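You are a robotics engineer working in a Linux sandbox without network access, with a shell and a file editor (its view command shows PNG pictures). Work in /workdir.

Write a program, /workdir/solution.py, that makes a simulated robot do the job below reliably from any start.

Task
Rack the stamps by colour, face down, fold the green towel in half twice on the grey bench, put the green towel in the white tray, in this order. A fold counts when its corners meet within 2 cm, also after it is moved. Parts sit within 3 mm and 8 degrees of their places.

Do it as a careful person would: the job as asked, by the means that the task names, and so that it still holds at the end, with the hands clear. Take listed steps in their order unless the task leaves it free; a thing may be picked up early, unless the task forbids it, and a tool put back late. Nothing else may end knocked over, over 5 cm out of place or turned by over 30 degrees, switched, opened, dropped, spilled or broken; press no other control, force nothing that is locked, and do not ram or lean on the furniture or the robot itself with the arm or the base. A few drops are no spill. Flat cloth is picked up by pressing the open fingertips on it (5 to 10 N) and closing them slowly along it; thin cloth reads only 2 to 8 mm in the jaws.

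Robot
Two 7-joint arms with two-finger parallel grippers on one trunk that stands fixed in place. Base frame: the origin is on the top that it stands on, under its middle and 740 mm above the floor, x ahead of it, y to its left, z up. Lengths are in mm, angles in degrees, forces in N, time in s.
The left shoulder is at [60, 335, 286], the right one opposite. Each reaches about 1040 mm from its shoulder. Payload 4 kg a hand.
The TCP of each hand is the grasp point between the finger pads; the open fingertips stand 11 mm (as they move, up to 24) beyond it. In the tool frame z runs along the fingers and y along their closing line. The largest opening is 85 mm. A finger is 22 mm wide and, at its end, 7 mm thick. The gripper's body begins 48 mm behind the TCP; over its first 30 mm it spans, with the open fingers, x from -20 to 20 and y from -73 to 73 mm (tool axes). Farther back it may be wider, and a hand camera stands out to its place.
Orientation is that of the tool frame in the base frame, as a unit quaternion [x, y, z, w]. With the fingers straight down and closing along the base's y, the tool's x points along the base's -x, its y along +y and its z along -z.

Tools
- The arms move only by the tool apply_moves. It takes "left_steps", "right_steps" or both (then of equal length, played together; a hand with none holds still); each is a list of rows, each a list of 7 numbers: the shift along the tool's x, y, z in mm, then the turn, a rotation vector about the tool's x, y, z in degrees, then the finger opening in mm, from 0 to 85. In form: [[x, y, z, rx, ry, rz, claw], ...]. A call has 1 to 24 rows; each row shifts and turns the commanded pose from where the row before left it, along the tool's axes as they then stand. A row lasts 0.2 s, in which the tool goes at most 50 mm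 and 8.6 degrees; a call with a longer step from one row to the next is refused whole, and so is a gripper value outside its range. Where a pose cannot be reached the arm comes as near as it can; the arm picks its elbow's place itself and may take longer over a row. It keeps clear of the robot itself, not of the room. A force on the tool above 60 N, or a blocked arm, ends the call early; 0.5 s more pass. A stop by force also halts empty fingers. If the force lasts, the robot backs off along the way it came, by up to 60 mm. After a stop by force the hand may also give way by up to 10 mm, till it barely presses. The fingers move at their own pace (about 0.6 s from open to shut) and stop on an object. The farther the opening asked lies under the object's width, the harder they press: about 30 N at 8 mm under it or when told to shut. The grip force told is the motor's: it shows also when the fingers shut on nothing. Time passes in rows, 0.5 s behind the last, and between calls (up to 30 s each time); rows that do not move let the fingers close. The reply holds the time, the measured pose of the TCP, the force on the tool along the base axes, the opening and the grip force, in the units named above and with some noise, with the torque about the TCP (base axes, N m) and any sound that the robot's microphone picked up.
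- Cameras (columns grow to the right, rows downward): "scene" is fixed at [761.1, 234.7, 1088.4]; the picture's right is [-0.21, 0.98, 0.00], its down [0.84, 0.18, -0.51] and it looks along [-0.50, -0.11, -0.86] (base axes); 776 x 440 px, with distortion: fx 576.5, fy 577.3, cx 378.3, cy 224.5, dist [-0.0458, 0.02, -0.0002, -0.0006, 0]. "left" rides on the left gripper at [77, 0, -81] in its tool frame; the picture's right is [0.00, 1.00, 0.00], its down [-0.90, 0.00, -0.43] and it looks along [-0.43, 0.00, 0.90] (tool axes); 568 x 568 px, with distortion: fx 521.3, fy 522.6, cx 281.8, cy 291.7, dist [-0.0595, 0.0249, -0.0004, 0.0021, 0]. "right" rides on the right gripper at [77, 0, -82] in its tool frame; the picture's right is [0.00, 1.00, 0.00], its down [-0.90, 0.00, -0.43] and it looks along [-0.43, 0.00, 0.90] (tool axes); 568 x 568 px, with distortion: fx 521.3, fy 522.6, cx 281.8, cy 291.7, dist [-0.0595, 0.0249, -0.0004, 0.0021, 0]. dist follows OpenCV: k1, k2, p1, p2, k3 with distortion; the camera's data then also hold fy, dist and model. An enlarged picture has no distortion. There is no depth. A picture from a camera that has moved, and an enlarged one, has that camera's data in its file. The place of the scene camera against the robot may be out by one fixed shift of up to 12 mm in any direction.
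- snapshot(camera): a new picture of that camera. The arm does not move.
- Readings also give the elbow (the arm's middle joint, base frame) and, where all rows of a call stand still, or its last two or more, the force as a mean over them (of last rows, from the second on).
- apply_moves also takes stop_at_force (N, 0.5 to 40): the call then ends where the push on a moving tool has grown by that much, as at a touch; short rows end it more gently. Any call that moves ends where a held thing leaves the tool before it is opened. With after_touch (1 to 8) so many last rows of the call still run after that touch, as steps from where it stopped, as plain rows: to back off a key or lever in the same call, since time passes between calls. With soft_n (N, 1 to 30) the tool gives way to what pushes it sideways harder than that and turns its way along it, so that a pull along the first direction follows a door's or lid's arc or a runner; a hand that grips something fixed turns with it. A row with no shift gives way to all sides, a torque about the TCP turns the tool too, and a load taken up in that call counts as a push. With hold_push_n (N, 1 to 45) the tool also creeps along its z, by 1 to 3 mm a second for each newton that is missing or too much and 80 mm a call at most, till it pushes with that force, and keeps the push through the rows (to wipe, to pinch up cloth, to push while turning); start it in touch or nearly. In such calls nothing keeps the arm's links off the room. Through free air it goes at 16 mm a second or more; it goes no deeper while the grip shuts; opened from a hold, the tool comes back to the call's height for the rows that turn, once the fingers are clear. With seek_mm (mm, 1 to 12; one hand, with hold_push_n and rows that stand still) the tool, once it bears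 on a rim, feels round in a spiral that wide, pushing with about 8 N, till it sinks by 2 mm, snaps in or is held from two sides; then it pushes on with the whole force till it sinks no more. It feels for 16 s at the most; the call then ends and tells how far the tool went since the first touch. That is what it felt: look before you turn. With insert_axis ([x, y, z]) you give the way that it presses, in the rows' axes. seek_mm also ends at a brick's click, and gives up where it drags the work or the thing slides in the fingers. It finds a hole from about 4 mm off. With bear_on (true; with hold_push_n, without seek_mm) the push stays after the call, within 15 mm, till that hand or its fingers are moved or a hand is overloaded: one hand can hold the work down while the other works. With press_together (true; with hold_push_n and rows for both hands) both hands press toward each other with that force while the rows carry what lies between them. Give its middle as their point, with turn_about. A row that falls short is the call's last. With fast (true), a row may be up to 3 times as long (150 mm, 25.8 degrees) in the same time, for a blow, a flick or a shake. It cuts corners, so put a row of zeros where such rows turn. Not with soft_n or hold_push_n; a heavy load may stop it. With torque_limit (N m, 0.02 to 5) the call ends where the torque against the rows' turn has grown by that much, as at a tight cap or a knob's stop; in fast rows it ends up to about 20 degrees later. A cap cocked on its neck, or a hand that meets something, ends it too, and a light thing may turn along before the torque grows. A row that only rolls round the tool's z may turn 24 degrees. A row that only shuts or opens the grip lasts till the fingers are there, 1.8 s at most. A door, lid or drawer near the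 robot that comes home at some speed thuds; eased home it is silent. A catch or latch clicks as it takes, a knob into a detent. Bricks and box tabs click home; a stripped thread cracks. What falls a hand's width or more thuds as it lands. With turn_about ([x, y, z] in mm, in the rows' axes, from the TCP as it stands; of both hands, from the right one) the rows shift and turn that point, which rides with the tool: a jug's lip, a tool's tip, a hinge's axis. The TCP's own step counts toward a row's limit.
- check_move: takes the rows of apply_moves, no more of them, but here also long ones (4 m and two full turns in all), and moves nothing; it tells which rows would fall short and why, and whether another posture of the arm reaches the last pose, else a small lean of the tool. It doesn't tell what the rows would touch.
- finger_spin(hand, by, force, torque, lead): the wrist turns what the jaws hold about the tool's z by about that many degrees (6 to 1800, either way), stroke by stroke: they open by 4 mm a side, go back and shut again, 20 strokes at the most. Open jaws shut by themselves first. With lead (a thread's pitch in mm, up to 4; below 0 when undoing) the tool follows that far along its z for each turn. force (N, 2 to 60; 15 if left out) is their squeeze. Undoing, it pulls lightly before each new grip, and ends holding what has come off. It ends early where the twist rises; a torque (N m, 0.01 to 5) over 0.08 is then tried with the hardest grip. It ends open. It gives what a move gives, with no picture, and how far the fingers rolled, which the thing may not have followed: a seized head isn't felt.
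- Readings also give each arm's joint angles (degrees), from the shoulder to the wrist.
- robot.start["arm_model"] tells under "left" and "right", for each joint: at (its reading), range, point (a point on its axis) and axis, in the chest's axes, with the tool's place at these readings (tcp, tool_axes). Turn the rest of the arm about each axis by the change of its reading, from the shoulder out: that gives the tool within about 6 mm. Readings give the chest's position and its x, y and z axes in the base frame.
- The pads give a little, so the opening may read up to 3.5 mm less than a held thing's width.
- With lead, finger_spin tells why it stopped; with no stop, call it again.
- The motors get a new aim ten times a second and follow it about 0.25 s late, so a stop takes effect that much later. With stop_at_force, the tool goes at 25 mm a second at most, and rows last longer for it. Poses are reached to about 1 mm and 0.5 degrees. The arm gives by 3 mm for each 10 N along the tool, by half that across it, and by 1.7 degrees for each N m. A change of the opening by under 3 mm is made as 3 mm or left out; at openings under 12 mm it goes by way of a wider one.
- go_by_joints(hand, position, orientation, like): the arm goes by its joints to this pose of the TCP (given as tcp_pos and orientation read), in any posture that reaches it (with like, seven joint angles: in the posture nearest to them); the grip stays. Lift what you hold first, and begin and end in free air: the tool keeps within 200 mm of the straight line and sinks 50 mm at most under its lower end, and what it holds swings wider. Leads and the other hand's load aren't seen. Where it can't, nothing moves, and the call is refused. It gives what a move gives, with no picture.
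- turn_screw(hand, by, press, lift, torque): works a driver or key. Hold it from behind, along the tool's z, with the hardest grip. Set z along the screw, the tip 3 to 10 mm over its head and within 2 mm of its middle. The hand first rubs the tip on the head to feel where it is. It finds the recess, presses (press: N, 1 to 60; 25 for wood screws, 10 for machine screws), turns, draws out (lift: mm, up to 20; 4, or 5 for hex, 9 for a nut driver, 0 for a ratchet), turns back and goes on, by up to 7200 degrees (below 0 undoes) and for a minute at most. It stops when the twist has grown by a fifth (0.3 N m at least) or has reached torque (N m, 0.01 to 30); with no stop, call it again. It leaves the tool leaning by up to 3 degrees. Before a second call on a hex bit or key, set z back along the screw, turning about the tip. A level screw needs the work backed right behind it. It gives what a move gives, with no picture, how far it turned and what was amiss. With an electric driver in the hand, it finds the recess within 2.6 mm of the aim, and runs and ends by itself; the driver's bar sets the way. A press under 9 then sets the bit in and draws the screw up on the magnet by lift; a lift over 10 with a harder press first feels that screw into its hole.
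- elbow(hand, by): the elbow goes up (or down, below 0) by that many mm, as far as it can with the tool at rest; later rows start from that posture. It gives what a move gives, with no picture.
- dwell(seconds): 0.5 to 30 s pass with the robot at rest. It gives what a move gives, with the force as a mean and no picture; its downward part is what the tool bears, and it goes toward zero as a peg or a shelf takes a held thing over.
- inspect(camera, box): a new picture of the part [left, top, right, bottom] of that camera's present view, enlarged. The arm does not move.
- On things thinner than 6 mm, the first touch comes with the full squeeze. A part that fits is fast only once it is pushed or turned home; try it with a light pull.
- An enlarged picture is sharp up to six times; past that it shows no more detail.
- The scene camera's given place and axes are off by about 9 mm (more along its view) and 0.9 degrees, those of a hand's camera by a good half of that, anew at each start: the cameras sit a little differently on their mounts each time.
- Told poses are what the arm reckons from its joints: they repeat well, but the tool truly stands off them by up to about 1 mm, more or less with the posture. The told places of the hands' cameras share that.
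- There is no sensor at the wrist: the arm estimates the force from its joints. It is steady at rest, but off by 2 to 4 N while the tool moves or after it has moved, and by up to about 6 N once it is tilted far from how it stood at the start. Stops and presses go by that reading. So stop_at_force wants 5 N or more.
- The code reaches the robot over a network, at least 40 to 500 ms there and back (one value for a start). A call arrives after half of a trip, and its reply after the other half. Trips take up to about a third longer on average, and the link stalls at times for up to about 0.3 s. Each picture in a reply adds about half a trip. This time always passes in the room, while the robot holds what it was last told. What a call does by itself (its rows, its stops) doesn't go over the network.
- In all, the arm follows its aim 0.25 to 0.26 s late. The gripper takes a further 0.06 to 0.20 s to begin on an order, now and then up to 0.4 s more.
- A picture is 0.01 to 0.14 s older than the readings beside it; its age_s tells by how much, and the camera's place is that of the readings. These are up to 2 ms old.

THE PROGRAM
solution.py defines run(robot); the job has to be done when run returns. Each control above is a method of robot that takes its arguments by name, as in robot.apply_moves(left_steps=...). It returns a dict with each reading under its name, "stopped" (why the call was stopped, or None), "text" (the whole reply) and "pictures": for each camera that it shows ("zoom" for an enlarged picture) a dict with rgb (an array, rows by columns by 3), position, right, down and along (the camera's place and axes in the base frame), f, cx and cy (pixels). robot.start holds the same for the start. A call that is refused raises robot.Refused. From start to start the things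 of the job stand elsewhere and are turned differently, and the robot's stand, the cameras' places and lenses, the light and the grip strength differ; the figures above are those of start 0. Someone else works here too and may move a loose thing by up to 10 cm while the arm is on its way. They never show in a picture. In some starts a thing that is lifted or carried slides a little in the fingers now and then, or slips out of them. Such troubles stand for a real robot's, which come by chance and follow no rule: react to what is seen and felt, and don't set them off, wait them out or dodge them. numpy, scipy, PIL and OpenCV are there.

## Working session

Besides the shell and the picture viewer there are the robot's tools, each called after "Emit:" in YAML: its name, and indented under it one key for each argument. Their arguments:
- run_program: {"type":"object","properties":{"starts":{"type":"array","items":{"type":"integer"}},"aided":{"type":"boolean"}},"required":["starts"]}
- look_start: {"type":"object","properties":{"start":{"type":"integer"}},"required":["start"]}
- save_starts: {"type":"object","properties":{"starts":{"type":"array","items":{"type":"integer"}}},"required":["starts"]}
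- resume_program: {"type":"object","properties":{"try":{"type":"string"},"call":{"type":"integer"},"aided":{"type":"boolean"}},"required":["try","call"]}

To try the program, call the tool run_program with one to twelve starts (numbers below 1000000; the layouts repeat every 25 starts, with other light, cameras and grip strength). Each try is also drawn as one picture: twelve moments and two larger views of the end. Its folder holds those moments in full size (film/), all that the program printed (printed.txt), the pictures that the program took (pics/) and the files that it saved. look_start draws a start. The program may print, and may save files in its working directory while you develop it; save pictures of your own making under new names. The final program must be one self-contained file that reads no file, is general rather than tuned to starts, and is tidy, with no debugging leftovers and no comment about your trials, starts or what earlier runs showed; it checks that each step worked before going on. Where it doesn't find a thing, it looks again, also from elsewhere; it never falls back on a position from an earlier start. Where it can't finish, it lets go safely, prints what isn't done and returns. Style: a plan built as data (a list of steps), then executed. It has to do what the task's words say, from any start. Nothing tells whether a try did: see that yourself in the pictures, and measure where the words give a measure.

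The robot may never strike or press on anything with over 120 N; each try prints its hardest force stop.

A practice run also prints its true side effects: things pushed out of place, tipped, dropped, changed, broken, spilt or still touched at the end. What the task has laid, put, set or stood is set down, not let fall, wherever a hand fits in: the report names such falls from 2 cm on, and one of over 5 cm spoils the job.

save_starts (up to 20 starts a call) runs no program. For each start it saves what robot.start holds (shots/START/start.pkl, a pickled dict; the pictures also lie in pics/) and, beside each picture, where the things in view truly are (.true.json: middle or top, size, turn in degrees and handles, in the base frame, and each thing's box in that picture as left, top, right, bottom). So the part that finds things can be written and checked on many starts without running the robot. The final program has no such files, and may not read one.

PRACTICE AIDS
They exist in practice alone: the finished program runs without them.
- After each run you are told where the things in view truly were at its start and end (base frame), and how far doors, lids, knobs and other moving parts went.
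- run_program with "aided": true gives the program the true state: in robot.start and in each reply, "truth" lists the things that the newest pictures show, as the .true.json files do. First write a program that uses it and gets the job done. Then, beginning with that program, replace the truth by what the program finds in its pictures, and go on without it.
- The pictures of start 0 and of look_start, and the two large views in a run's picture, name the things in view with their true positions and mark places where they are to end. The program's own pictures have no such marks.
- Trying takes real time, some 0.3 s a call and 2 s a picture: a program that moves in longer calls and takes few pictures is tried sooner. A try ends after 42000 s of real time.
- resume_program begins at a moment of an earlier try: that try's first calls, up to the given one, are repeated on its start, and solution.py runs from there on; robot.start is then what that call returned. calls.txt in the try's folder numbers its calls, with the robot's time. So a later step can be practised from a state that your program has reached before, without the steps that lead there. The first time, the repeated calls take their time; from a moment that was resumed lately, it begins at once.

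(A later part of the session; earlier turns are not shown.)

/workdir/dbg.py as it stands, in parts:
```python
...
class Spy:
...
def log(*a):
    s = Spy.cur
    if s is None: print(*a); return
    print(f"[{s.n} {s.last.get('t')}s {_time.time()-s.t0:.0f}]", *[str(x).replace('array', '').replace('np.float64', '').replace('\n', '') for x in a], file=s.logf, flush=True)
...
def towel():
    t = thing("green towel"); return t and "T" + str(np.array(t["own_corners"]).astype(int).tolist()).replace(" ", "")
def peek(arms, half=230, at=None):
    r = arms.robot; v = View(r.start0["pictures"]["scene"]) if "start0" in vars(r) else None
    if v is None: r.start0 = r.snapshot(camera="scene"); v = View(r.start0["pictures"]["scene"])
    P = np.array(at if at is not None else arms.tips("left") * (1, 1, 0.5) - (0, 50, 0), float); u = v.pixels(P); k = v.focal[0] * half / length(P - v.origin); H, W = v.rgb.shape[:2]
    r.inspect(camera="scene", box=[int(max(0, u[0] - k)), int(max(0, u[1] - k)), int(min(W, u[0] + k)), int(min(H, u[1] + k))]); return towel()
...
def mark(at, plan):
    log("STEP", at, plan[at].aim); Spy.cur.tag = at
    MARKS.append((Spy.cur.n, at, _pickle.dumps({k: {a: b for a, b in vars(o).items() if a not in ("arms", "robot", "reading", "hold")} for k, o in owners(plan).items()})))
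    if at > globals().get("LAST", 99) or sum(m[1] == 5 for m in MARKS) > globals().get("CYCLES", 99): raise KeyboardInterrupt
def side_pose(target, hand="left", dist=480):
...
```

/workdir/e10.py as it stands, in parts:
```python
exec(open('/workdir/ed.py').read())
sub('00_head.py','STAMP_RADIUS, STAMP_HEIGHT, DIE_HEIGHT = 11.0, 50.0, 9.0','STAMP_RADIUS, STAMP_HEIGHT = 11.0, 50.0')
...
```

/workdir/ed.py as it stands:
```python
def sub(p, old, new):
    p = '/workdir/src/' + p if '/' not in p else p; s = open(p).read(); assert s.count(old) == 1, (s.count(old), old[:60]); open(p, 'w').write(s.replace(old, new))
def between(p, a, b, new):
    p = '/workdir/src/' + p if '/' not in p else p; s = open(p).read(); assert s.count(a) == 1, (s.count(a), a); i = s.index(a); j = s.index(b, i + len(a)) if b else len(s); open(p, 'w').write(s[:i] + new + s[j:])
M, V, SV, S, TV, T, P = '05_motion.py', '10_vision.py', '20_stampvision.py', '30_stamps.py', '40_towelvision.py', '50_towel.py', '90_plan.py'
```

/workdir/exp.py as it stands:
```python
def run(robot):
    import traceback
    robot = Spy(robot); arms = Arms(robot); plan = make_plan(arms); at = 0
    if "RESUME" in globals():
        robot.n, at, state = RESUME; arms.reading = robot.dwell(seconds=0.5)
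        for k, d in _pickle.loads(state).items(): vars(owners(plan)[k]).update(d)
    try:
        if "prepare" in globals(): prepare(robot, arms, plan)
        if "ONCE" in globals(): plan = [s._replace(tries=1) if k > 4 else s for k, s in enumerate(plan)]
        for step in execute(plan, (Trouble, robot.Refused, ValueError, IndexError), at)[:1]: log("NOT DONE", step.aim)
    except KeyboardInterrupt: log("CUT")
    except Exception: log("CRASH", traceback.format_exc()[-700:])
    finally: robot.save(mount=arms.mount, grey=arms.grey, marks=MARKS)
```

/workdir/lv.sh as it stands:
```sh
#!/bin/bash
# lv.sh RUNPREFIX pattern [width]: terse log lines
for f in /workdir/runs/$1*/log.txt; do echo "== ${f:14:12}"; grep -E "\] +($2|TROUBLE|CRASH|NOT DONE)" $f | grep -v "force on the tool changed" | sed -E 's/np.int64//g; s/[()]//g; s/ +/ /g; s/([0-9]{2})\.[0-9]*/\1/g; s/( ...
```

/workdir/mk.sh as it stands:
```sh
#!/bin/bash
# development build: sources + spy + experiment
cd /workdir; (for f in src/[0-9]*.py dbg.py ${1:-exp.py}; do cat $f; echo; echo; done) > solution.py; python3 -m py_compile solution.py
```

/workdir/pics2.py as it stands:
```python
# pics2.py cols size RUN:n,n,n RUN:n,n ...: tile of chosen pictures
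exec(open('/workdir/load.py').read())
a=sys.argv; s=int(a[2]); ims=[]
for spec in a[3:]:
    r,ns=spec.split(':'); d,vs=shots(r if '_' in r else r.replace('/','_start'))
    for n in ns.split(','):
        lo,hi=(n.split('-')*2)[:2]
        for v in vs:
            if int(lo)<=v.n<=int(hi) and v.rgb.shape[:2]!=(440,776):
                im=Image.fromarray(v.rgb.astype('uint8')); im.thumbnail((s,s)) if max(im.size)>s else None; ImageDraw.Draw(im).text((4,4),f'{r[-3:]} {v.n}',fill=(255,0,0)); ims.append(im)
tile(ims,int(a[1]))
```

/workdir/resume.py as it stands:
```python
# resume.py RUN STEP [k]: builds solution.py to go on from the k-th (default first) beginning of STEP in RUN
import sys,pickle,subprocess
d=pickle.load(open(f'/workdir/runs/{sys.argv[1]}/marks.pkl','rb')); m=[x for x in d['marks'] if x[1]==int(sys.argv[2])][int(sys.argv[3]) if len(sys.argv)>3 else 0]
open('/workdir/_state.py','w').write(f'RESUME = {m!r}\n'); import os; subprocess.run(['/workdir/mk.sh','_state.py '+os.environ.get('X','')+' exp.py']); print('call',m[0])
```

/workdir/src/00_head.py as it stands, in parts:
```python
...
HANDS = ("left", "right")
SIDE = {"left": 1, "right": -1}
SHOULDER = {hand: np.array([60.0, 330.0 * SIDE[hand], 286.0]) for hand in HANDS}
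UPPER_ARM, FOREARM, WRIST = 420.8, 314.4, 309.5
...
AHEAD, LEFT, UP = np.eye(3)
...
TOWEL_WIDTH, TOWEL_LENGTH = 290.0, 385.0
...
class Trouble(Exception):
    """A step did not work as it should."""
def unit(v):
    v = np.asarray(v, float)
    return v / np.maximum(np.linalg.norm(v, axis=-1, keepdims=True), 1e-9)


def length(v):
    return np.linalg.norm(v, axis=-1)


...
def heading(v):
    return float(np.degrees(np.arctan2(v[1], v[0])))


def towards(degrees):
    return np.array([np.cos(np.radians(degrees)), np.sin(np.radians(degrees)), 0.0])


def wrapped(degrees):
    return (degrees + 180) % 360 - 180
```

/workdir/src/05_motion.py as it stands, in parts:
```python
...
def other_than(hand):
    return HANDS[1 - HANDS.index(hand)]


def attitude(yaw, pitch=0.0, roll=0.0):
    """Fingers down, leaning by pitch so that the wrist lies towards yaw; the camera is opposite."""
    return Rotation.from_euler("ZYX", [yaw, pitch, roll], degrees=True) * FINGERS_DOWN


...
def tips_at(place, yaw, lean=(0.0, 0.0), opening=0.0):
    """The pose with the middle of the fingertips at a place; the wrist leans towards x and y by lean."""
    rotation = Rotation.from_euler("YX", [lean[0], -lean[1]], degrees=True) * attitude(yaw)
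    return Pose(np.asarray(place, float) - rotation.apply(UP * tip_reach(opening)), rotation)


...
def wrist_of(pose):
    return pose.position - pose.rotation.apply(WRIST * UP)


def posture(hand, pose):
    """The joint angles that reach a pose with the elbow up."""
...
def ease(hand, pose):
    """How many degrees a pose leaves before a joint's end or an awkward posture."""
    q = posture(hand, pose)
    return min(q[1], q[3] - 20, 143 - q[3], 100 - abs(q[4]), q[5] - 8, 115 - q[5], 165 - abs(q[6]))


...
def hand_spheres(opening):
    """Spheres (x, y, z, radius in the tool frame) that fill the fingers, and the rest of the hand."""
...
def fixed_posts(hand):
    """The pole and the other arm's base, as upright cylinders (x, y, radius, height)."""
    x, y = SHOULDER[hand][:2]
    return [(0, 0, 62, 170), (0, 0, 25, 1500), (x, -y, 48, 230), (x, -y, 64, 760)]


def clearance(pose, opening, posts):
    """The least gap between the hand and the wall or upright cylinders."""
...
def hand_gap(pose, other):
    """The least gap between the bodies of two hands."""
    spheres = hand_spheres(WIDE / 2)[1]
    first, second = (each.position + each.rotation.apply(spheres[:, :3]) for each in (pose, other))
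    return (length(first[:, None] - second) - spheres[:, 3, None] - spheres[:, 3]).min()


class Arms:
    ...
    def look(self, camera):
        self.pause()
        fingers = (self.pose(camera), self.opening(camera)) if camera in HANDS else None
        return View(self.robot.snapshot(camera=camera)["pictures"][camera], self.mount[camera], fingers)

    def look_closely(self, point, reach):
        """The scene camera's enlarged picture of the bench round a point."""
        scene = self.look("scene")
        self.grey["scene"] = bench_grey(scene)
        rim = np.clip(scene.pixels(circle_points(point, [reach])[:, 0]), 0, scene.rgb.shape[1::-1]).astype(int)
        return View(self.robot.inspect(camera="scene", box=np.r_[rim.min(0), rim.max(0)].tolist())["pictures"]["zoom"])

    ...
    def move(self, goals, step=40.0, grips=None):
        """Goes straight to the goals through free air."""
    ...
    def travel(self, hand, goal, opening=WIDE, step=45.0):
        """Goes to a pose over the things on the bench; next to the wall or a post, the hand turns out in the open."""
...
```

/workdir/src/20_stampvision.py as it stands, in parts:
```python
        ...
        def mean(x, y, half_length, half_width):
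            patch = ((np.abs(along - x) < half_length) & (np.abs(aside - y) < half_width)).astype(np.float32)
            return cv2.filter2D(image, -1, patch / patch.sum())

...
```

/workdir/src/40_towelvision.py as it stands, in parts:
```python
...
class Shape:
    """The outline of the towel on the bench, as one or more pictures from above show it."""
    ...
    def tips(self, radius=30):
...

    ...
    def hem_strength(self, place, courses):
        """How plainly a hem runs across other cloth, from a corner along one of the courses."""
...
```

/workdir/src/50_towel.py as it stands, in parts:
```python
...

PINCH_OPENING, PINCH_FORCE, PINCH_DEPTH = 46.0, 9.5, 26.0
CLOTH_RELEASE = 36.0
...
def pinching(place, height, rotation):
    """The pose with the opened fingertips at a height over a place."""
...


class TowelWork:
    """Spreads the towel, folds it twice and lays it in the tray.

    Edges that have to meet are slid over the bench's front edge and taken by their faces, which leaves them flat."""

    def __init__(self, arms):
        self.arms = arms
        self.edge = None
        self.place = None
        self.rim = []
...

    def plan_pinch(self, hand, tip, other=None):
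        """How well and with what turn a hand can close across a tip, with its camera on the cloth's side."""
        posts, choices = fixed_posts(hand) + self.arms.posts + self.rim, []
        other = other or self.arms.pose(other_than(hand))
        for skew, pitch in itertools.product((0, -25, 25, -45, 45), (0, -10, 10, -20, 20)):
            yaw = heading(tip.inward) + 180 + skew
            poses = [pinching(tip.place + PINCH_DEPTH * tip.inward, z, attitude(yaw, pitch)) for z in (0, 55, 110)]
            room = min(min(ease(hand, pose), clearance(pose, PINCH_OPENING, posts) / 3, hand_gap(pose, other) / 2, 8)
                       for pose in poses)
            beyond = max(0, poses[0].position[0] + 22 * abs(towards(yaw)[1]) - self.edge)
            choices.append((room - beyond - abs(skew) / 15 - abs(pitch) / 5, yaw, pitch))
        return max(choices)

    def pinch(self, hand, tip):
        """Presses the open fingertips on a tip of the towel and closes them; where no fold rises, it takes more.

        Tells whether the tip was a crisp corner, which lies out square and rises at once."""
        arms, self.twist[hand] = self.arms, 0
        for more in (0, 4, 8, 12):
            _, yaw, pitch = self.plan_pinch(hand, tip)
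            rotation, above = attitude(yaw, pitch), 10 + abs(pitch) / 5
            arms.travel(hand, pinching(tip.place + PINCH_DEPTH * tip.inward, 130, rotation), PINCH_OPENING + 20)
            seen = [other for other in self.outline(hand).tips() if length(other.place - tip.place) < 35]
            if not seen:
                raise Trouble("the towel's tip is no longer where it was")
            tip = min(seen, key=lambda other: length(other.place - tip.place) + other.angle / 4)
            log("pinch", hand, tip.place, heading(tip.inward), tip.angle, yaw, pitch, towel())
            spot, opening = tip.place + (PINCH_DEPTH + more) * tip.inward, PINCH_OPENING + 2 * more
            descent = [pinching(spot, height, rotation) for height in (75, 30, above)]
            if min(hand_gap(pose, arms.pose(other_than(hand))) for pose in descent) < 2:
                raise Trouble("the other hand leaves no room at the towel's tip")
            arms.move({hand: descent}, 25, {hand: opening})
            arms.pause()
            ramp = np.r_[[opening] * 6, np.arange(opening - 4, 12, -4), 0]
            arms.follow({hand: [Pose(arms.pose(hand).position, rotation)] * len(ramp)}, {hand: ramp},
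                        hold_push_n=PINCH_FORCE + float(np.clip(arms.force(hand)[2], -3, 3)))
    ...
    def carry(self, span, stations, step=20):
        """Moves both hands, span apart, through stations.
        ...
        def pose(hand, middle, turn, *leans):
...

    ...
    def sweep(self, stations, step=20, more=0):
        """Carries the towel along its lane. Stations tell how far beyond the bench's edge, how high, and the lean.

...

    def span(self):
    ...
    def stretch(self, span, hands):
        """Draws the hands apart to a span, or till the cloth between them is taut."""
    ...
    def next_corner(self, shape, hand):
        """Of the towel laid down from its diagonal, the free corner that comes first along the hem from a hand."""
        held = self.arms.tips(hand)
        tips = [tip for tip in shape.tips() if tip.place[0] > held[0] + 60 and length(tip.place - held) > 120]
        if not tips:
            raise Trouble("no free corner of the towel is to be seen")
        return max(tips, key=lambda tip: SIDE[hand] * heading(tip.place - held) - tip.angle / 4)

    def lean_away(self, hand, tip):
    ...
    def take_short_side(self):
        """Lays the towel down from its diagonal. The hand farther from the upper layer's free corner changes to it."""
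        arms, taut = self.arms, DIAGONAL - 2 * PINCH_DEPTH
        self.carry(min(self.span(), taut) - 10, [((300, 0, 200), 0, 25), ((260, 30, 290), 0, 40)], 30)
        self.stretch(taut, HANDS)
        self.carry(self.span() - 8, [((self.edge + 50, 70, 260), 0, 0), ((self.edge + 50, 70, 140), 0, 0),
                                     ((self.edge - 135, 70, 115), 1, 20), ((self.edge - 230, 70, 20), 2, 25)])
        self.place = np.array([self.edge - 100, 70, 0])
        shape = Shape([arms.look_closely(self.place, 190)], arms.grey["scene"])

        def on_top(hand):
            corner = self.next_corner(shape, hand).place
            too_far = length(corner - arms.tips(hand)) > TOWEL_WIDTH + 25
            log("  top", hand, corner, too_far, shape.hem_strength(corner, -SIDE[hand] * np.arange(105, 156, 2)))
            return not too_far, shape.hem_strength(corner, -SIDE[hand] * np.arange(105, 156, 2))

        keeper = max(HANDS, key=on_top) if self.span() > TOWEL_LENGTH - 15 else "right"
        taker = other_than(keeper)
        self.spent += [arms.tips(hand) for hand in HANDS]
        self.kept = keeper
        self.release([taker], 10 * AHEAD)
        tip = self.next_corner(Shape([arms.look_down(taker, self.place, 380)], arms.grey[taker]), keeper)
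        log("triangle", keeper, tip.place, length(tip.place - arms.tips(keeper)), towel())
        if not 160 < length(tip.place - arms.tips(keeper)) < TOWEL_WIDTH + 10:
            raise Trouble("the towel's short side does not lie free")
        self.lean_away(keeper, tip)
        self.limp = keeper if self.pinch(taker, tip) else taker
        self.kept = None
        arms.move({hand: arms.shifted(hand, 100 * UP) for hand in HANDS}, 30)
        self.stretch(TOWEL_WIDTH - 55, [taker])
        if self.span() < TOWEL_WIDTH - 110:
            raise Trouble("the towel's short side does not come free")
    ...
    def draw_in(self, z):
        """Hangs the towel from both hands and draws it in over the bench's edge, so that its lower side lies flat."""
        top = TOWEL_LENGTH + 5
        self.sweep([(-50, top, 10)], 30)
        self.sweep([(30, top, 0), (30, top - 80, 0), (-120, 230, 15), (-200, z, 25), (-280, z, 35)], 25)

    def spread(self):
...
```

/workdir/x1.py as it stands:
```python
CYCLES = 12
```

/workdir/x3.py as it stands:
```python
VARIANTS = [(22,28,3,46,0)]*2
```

View /workdir/view/a.png

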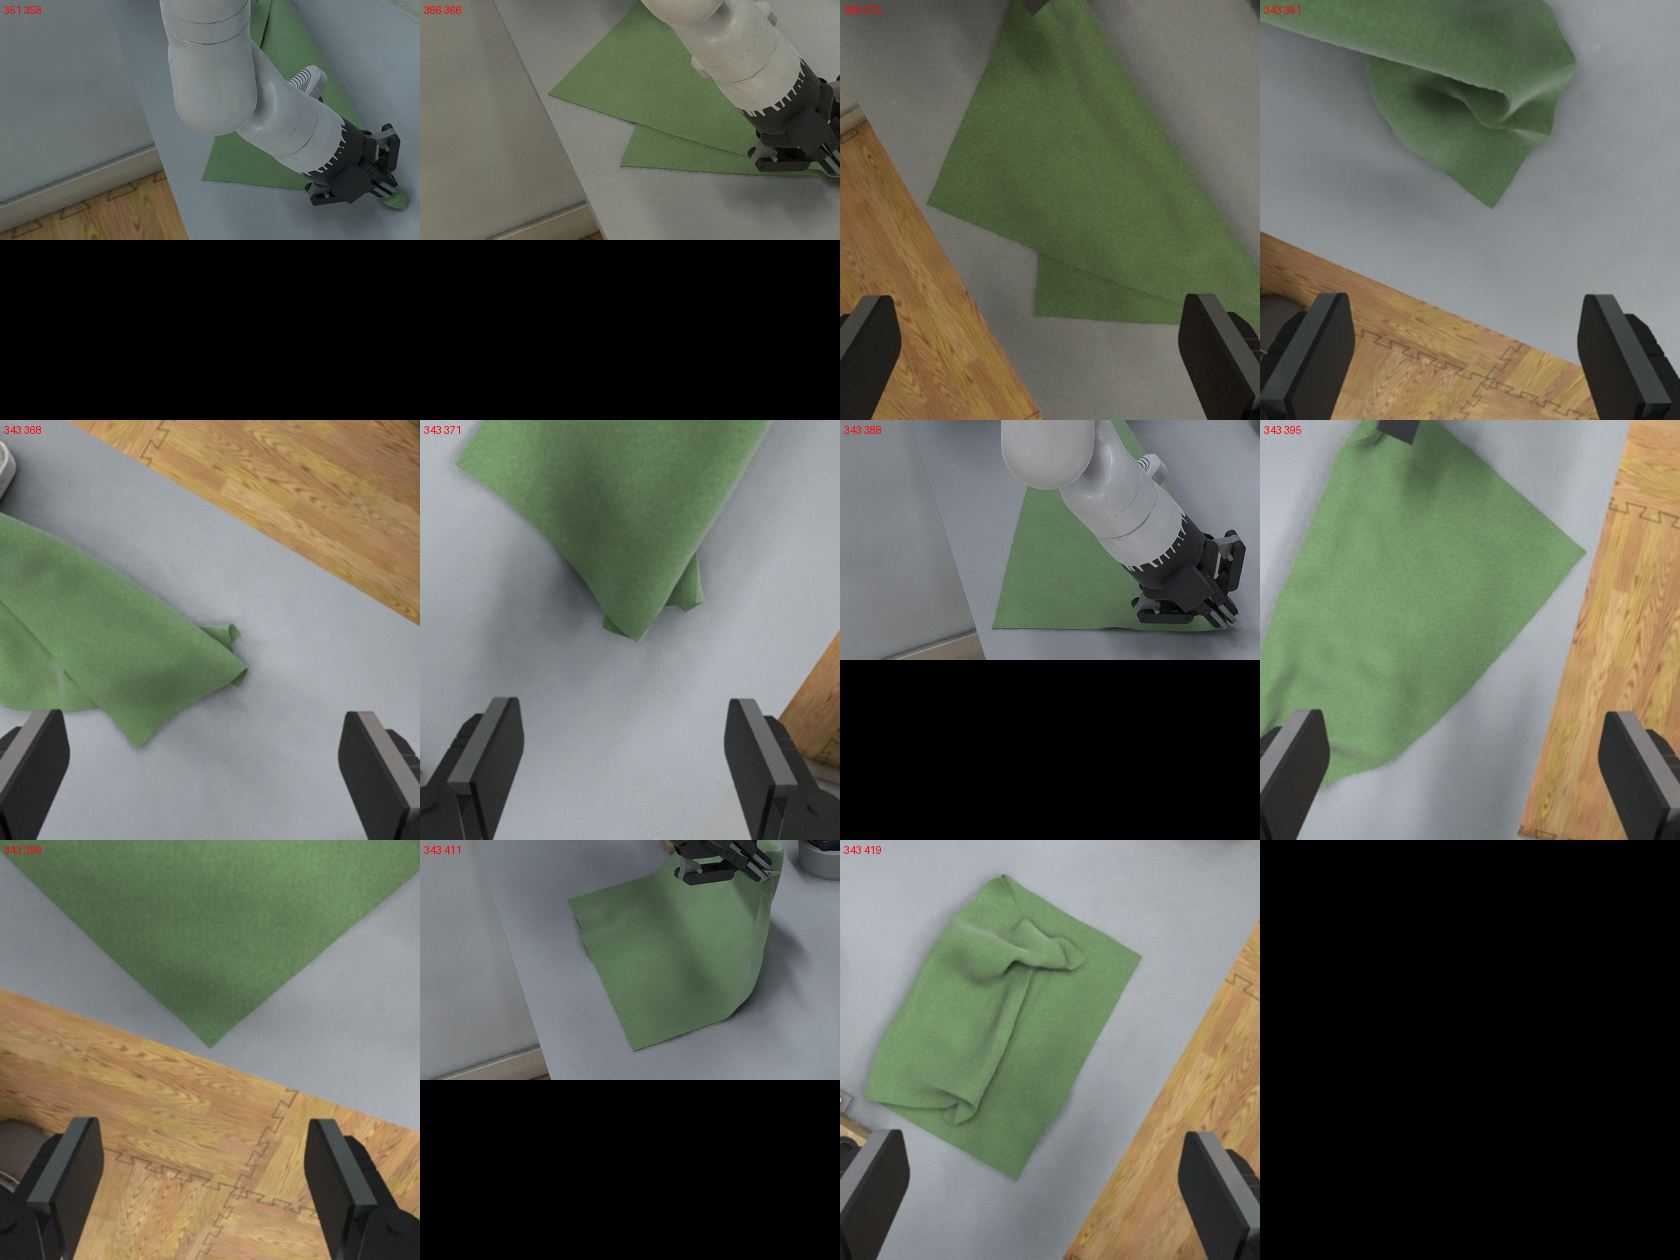

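```bash
cd /workdir && cat load.py | head -20; cat > t_vis.py <<'EOF'
from load import *
cams=[(432,1077,748),(451,983,866),(357,870,1001),(538,956,828),(387,971,919),(398,1021,840),(795,773,820),(1072,868,1034),(941,648,725)]
roi=np.array([(x,y,0) for x in range(310,445,15) for y in range(-20,200,15)],float)
def hidden(pose,cam):
    q=posture("left",pose); w=wrist_of(pose); e=SHOULDER["left"]+UPPER_ARM*(np.sin(np.radians(q[1]))*towards(-q[0])+np.cos(np.radians(q[1]))*UP)
    S=hand_spheres(0)[1]; pts=np.r_[pose.position+pose.rotation.apply(S[:,:3]),np.linspace(w,e,10),np.linspace(e,SHOULDER["left"],10)]; r=np.r_[S[:,3],[50]*20]
    d=unit(np.array(cam)-roi); v=pts[None]-roi[:,None]; dist=length(v-(v*d[:,None]).sum(2)[...,None]*d[:,None])
    return (dist<r).any(1).mean()
for lean in ((25,0),(25,30),(15,35),(12,42),(10,45),(5,48),(0,50),(18,45),(45,30),(55,0)):
  for y in (283,):
    p=tips_at((213,y,20),92,lean); print(lean,round(ease("left",p),1),posture("left",p).round(),[round(hidden(p,c),2) for c in cams])
EOF
python3 t_vis.py
```

```text
import glob,pickle,sys,time,json
for f in sorted(glob.glob('/workdir/src/[0-9]*.py')): exec(compile(open(f).read(),f,'exec'))
np.set_printoptions(precision=2,suppress=True,linewidth=200)
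exec(open('/workdir/dbg.py').read())
from PIL import Image, ImageDraw
def shots(run):
    d=pickle.load(open(run if run.endswith('.pkl') else f'/workdir/runs/{run}/shots.pkl','rb')); out=[]
    for s in d['shots']:
        c=s['cam']; L=s['last']; f=(Pose(np.array(L[c+'_tcp_pos'],float),Rotation.from_quat(L[c+'_orientation'])),L[c+'_grip_width']) if c in HANDS else None
        v=View(dict(s['pic'],rgb=cv2.imdecode(s['pic']['rgb'],1)[...,::-1]),d['mount'][c],f); v.cam=c; v.n=s['n']; v.tag=s['tag']; v.last=L; v.truth={t['name']:t for t in s['truth'] or []}; out.append(v)
    return d,out
def draw_shape(sh,views,low,high,marks=(),marks2=(),cell=1.0):
    g=Grid(low,high,3,cell); im=np.zeros(g.shape+(3,))
    for v in views[::-1]: m=v.sees(g.points); im[m]=v.sample(g.points)[m]
    im=Image.fromarray(im.clip(0,255).astype('uint8')); d=ImageDraw.Draw(im)
    for P,c in ((sh.outline,(255,255,0)),(sh.cut,(255,0,255))):
        for p in g.index(P): d.point((p[1],p[0]),fill=c)
    for M,c in ((marks,(255,0,0)),(marks2,(0,0,255))):
        for p in M: i=g.index(p); d.ellipse([i[1]-3,i[0]-3,i[1]+3,i[0]+3],outline=c,width=2)
    return im
(25, 0) 8.3 [  9.  35.   0. 135.  -7.  35.  85.] [np.float64(0.01), np.float64(0.14), np.float64(0.71), np.float64(0.01), np.float64(0.36), np.float64(0.16), np.float64(0.0), np.float64(0.0), np.float64(0.0)]
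(25, 30) 8.4 [-24.  43.   0. 135. -29.  41. 133.] [np.float64(0.53), np.float64(0.31), np.float64(0.67), np.float64(0.06), np.float64(0.6), np.float64(0.62), np.float64(0.0), np.float64(0.0), np.float64(0.0)]
(15, 35) 2.2 [-33.  42.   0. 141. -39.  35. 156.] [np.float64(0.0), np.float64(0.0), np.float64(0.22), np.float64(0.0), np.float64(0.01), np.float64(0.04), np.float64(0.0), np.float64(0.0), np.float64(0.0)]
(12, 42) -1.7 [-41.  47.   0. 140. -41.  38. 167.] [np.float64(0.0), np.float64(0.0), np.float64(0.1), np.float64(0.0), np.float64(0.0), np.float64(0.0), np.float64(0.0), np.float64(0.0), np.float64(0.0)]
(10, 45) -6.8 [-44.  49.   0. 140. -42.  39. 172.] [np.float64(0.0), np.float64(0.0), np.float64(0.02), np.float64(0.0), np.float64(0.0), np.float64(0.0), np.float64(0.0), np.float64(0.0), np.float64(0.0)]
(5, 48) -13.0 [ -49.   51.    0.  140.  -44.   39. -178.] [np.float64(0.0), np.float64(0.0), np.float64(0.0), np.float64(0.0), np.float64(0.0), np.float64(0.0), np.float64(0.0), np.float64(0.0), np.float64(0.0)]
(0, 50) -3.6 [ -54.   53.    0.  141.  -46.   39. -169.] [np.float64(0.0), np.float64(0.0), np.float64(0.0), np.float64(0.0), np.float64(0.0), np.float64(0.0), np.float64(0.0), np.float64(0.0), np.float64(0.0)]
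(18, 45) 7.8 [-40.  50.   0. 135. -36.  44. 157.] [np.float64(0.0), np.float64(0.0), np.float64(0.28), np.float64(0.0), np.float64(0.11), np.float64(0.0), np.float64(0.0), np.float64(0.0), np.float64(0.0)]
(45, 30) 23.5 [-19.  54.   0. 119. -19.  59. 112.] [np.float64(0.99), np.float64(1.0), np.float64(0.94), np.float64(0.7), np.float64(0.93), np.float64(0.93), np.float64(0.0), np.float64(0.0), np.float64(0.0)]
(55, 0) 33.9 [  6.  57.   0. 109.  -6.  69.  86.] [np.float64(0.95), np.float64(0.79), np.float64(0.5), np.float64(0.84), np.float64(0.65), np.float64(0.79), np.float64(0.91), np.float64(0.59), np.float64(0.46)]
```

```bash
cd /workdir && cat > e.py <<'EOF'
exec(open('/workdir/ed.py').read())
sub(T, 'PINCH_OPENING, PINCH_FORCE, PINCH_DEPTH = 46.0, 9.5, 26.0', 'PINCH_OPENING, PINCH_FORCE, PINCH_DEPTH, STRIP_DEPTH = 46.0, 9.5, 26.0, 20.0')
sub(T, '''class TowelWork:
''', '''def pinch_spot(tip, yaw, more=0):
    """Where the fingers close on a tip. Closing along a hem, one stands beside the cloth and they take a strip."""
    skew = abs(wrapped(yaw - heading(tip.inward) - 180))
    return tip.place + (np.interp(skew, (25, 35), (PINCH_DEPTH, STRIP_DEPTH)) + more) * tip.inward


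class TowelWork:
''')
between(T, '    def plan_pinch(', '    def pinch(', '''    def plan_pinch(self, hand, tip, other=None):
        """How well and with what turn a hand can close on a tip, with its camera on the cloth's side.

        At a square corner it closes along a hem if it can, since closing across may leave the corner curled."""
        posts, choices = fixed_posts(hand) + self.arms.posts + self.rim, []
        other = other or self.arms.pose(other_than(hand))
        drawbacks = {45: 0, 25: 6, 0: 6} if 80 < tip.angle < 118 else {0: 0, 25: 2, 45: 3}
        for skew, pitch in itertools.product((0, -25, 25, -45, 45), (0, -10, 10, -20, 20)):
            yaw = heading(tip.inward) + 180 + skew
            poses = [pinching(pinch_spot(tip, yaw), z, attitude(yaw, pitch)) for z in (0, 55, 110)]
            room = min(min(ease(hand, pose), clearance(pose, PINCH_OPENING, posts) / 3, hand_gap(pose, other) / 2, 8)
                       for pose in poses)
            beyond = max(0, poses[0].position[0] + 22 * abs(towards(yaw)[1]) - self.edge)
            choices.append((room - beyond - drawbacks[abs(skew)] - abs(pitch) / 3, yaw, pitch))
        return max(choices)

''')
sub(T, 'arms.travel(hand, pinching(tip.place + PINCH_DEPTH * tip.inward, 130, rotation), PINCH_OPENING + 20)', 'arms.travel(hand, pinching(pinch_spot(tip, yaw), 130, rotation), PINCH_OPENING + 20)')
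sub(T, 'spot, opening = tip.place + (PINCH_DEPTH + more) * tip.inward, PINCH_OPENING + 2 * more', 'spot, opening = pinch_spot(tip, yaw, more), PINCH_OPENING + 2 * more')
sub(T, '''        if not tips:
            raise Trouble("no free corner of the towel is to be seen")
        return max(tips, key=lambda tip: SIDE[hand] * heading(tip.place - held) - tip.angle / 4)
''', '''        return max(tips, key=lambda tip: SIDE[hand] * heading(tip.place - held) - tip.angle / 4, default=None)

    def upper_hand(self):
        """The hand whose short side lies uppermost, in the towel laid down from its diagonal."""
        arms = self.arms
        if heading(arms.look("scene").origin - self.place) > 55:
            arms.move({"left": tips_at(arms.tips("left"), self.yaw("left"), (14, 38))})
        shape = Shape([arms.look_closely(self.place, 190)], arms.grey["scene"])

        def on_top(hand):
            tip = self.next_corner(shape, hand)
            log("  top", hand, tip and (tip.place, shape.hem_strength(tip.place, -SIDE[hand] * np.arange(105, 156, 2))))
            if tip is None or length(tip.place - arms.tips(hand)) > TOWEL_WIDTH + 25:
                return -1
            return shape.hem_strength(tip.place, -SIDE[hand] * np.arange(105, 156, 2))

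        return max(HANDS, key=on_top)
''')
between(T, '''        shape = Shape([arms.look_closely(self.place, 190)], arms.grey["scene"])

        def on_top(hand):
            corner''', '        taker = other_than(keeper)', '''        keeper = self.upper_hand() if self.span() > TOWEL_LENGTH - 15 else "right"
''')
sub(T, '''        log("triangle", keeper, tip.place, length(tip.place - arms.tips(keeper)), towel())
        if not 160 <''', '''        log("triangle", keeper, tip and (tip.place, length(tip.place - arms.tips(keeper))), towel())
        if tip is None or not 160 <''')
sub(T, '''        self.stretch(taut, HANDS)
''', '''        self.stretch(taut, HANDS)
        log("diagonal", "PEEK" in globals() and peek(arms, 280, (300, 30, 180)))
''')
sub(T, '''        self.sweep([(-50, top, 10)], 30)
''', '''        self.sweep([(-50, top, 10)], 30)
        log("hung", "PEEK" in globals() and peek(self.arms, 260, (400, 70, 220)))
''')
EOF
python3 e.py; echo "LAST = 11; PEEK = 1; CYCLES = 2" > x3.py; X="x3.py" python3 resume.py 070_start339 5
```

```text
call 309
```

Emit:
resume_program:
  try: "070_start339"
  call: 309
  aided: true

```text
start 339: the program ran to its end; ended at 736 s after 114 calls; force stops 0; side effects: clay towel is still touched; picture: runs/078_start339/film.png
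truly, at the start (base frame, mm): red clay stamp middle [355.0, -64.0, 25.0], turned -43.0 degrees; orange clay stamp middle [178.0, -294.0, 25.0], turned -168.0 degrees; yellow clay stamp middle [302.0, -68.0, 25.0], turned 75.0 degrees; green clay stamp middle [218.0, -116.0, 25.0], turned 174.0 degrees; blue clay stamp middle [204.0, -59.0, 25.0], turned 80.0 degrees; purple clay stamp middle [341.0, -181.0, 25.0], turned 127.0 degrees; pink clay stamp middle [356.0, -286.0, 25.0], turned -174.0 degrees; white clay stamp middle [231.0, -243.0, 25.0], turned -6.0 degrees; black clay stamp middle [355.0, 6.0, 25.0], turned 54.0 degrees; green towel middle [200.0, 170.0, 17.0], its own corners [[277.0, 265.0, 1.0], [185.0, 202.0, 1.0], [48.0, 164.0, 1.0], [248.0, 22.0, 1.0]], 31% lying open; grey bench top [100.0, 150.0, 0.0], turned 90.0 degrees; towel tray top [250.0, 510.0, 4.0], turned 90.0 degrees
truly, at the end (base frame, mm): yellow clay stamp middle [96.0, -126.0, 33.0], turned 60.0 degrees; green clay stamp middle [140.0, -215.0, 33.0], turned 171.0 degrees; blue clay stamp middle [140.0, -170.0, 33.0], turned 80.0 degrees; purple clay stamp middle [140.0, -127.0, 33.0], turned 127.0 degrees; pink clay stamp middle [183.0, -214.0, 33.0], turned 110.0 degrees; white clay stamp middle [184.0, -169.0, 33.0], turned -6.0 degrees; black clay stamp middle [184.0, -127.0, 33.0], turned 54.0 degrees; green towel middle [250.0, 68.0, 19.0], its own corners [[352.0, -87.0, 3.0], [366.0, 208.0, 1.0], [276.0, 220.0, 111.0], [275.0, -71.0, 115.0]], 52% lying open; grey bench top [100.0, 150.0, 0.0], turned 90.0 degrees; towel tray top [250.0, 510.0, 4.0], turned 90.0 degrees; white tray middle [250.0, 510.0, 15.0], turned 90.0 degrees
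```

```bash
cd /workdir; ./lv.sh 078 'pinch|shut|kite|top|triangle|stretched|hem |face|ends|sharp|lean|STEP' 170; python3 pics2.py 6 300 078/339:309-600
```

```text
== 078_start339
310 STEP 5 take the towel by a corner
323 pinch right [247 22 0.] 118 101 343 0 T[[277,265,1],[185,202,1],[48,164,1],[248,22,1]]
326 shut [-0.4 0.1 10] [0.1 3.4 1.5] 4.4
327 STEP 6 take the opposite corner
340 kite [275 103 0.] 400 97 40 T[[152,-20,1],[276,102,12],[331,-55,1],[305,-284,132]]
345 pinch left [279 104 0.] -107 96 29 0 T[[153,-20,1],[276,102,12],[331,-55,1],[305,-284,132]]
348 shut [-0.7 1.8 11] [0.0 -0.5 1.5] 4.0
349 STEP 7 take the towel by a short side
353 stretched 350 431 [-0.9 -0.8 0. ] [-0.7 0.3 0.6]
366 top left [402,165],0.2
366 top right [402,165],0.0
373 triangle left [419,148],245 T[[420,148,4],[219,288,33],[264,117,39],[214,-143,1]]
373 lean [17,17,17,10]
377 pinch right [420 148 0.] -163 91 -27 0 T[[420,149,4],[218,293,30],[265,118,39],[216,-142,1]]
380 shut [-2.3 -1.5 10] [1.6 1.2 1.8 ] 4.8
383 stretched 234 234 [0.2 -0.5 0.5] [0.4 -0.1 -1.7]
384 STEP 8 spread the towel
390 hem [0.3,[396,-23],[364,273],11,[87,94]] T[[167,-59,179],[177,193,189],[381,248,1],[422,-42,13]]
394 STEP 9 find the towel's flat side
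401 hem [0.2,[422,-43],[378,247],5,[96,94]] T[[284,-62,3],[278,178,9],[381,248,1],[422,-42,12]]
401 sharp 93 4.2
401 sharp 92 1.7
401 STEP 10 take the towel's flat side
413 face [[-0.2,-0.4,1. ],1.6,[-4.,-2.6,6. ],2.0]
415 STEP 11 lay half of the towel down
423 ends {[365,206],[352,-88]} 295 T[[352,-87,3],[366,208,1],[276,220,111],[275,-71,115]]
423 sharp 90 0.3
423 sharp 87 1.4
423 STEP 12 fold the towel in half
```

View /workdir/view/a.png

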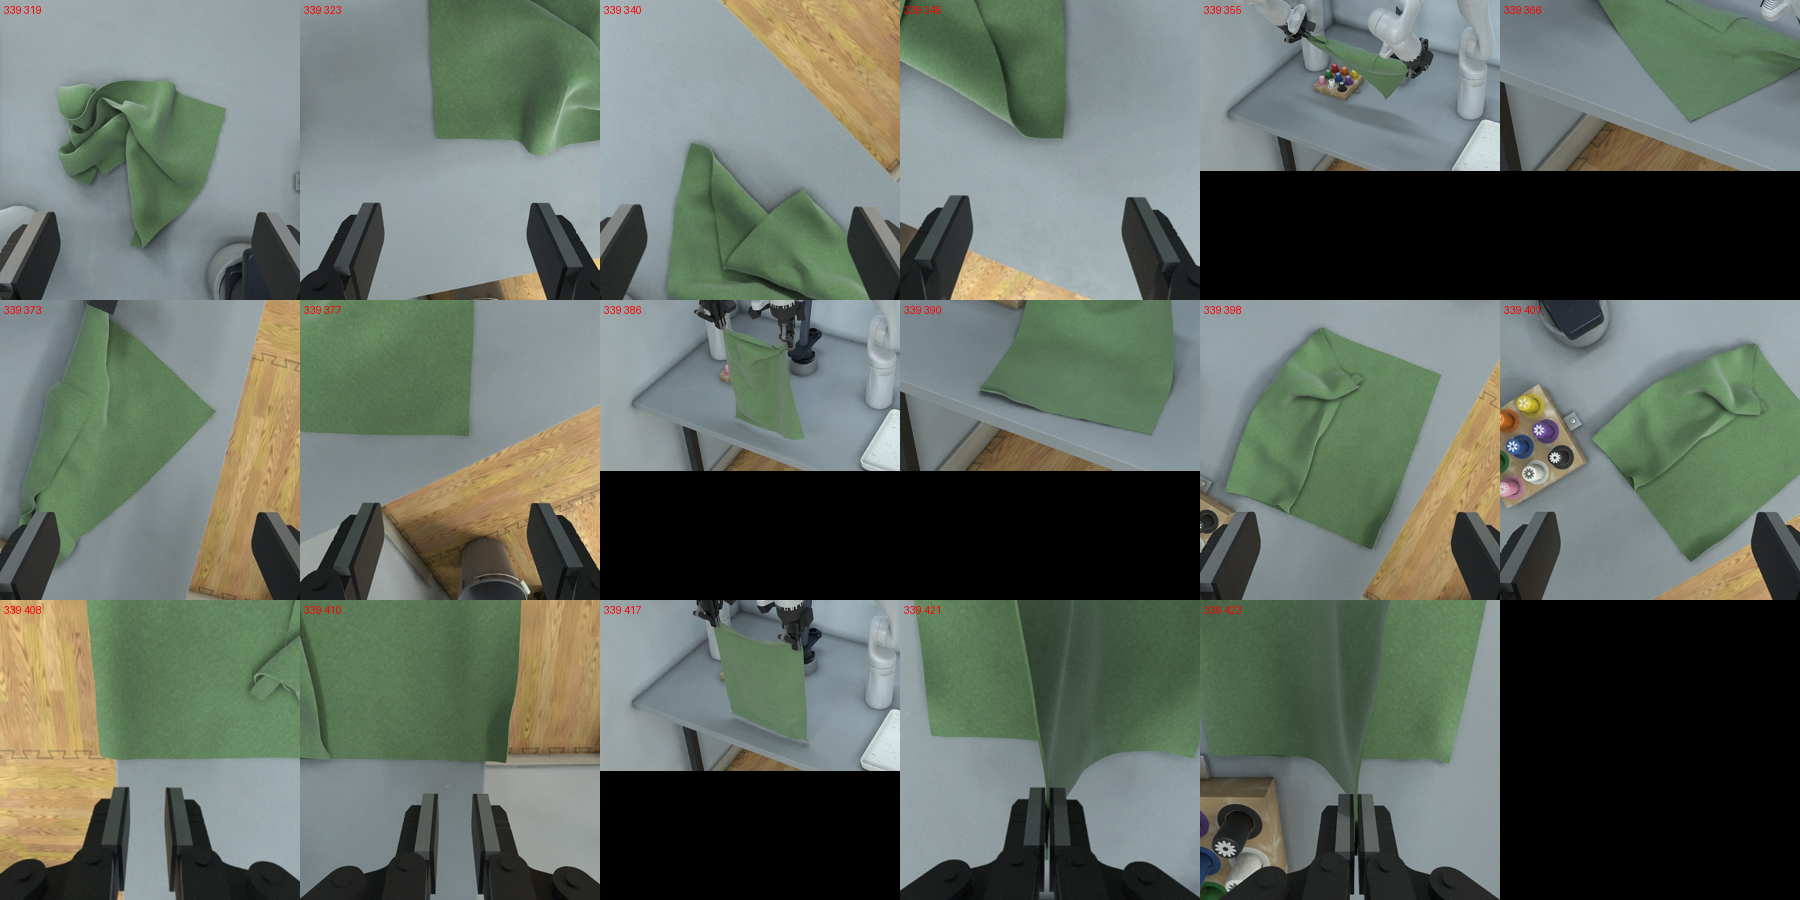

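```bash
cd /workdir && for f in runs/07[01]*/log.txt; do echo $(echo $f | cut -c6-17) $(grep "STEP 5" $f | head -1 | cut -d']' -f1) $(grep "STEP 12" $f | head -1 | cut -d']' -f1) $(tail -1 $f | cut -d']' -f1) $(stat -c %y $f | cut -c12-19); done; nproc
```

```text
070_start336 [286 419.1s 491 [405 660.9s 1368 [511 876.0s 1921 00:41:55
070_start337 [273 396.5s 459 [414 663.6s 1429 [523 874.1s 1954 00:42:27
070_start338 [523 972.8s 1061 00:27:32
070_start339 [309 494.2s 568 [420 718.2s 1337 [526 937.4s 1904 00:41:14
070_start340 [272 369.5s 440 [420 650.1s 1566 [528 848.3s 2077 00:44:08
070_start341 [298 395.2s 470 [492 751.4s 1736 [598 948.4s 2212 00:46:21
070_start342 [286 443.0s 516 [1413 2762.0s 8559 [1519 2973.7s 9077 02:40:47
070_start343 [296 393.8s 466 [444 678.1s 1537 [550 874.6s 2038 00:43:30
070_start344 [274 386.8s 457 [413 646.8s 1301 [520 845.2s 1811 00:40:05
070_start345 [313 514.1s 592 [464 843.3s 1672 [576 1080.4s 2256 00:47:29
070_start346 [289 445.5s 504 [413 702.6s 1425 [527 926.9s 1984 00:42:57
070_start347 [286 382.8s 452 [414 631.2s 1424 [518 821.1s 1921 00:41:31
071_start348 [338 480.3s 478 [438 669.0s 1049 [547 879.9s 1617 03:19:28
071_start351 [300 429.3s 426 [839 1524.8s 5060 04:16:51
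071_start352 [282 407.4s 404 [1051 1925.8s 5912 [1160 2133.4s 6348 04:38:05
071_start354 [273 401.4s 396 [438 744.2s 1707 [542 945.0s 2138 03:27:57
071_start355 [286 425.2s 424 [1135 2102.8s 5919 [1240 2309.2s 6365 04:38:38
071_start356 [306 519.2s 495 [416 757.8s 1298 [524 993.7s 1900 03:23:59
071_start359 [279 432.4s 426 [511 915.0s 2130 [617 1131.1s 2621 03:36:12
071_start363 [289 447.1s 443 [1109 2092.2s 5656 [1878 3675.7s 10289 05:43:59
071_start366 [287 421.7s 417 [426 699.1s 1360 [535 907.5s 1884 03:23:42
071_start367 [411 667.9s 642 [516 892.9s 1480 [627 1131.0s 2016 03:25:56
071_start370 [285 387.6s 383 [401 595.3s 953 [515 807.1s 1502 03:17:19
071_start392 [281 383.1s 387 [926 1607.0s 4673 [1034 1798.9s 5197 04:19:08
2
```

```bash
cd /workdir && cat > e.py <<'EOF'
exec(open('/workdir/ed.py').read())
sub(T, 'DIAGONAL - 2 * PINCH_DEPTH', 'DIAGONAL - 2 * STRIP_DEPTH')
sub(T, 'self.carry(min(self.span(), taut) - 10,', 'self.carry(min(self.span(), taut - 12) - 10,')
sub('/workdir/dbg.py', '''    if at > globals().get("LAST", 99) or''', '''    if Spy.cur.n > globals().get("MAXCALLS", 9999) or at > globals().get("LAST", 99) or''')
EOF
python3 e.py; echo "PEEK = 1; LAST = 11; MAXCALLS = 620" > x1.py; ./mk.sh "x1.py exp.py"
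```

```text
(no output)
```

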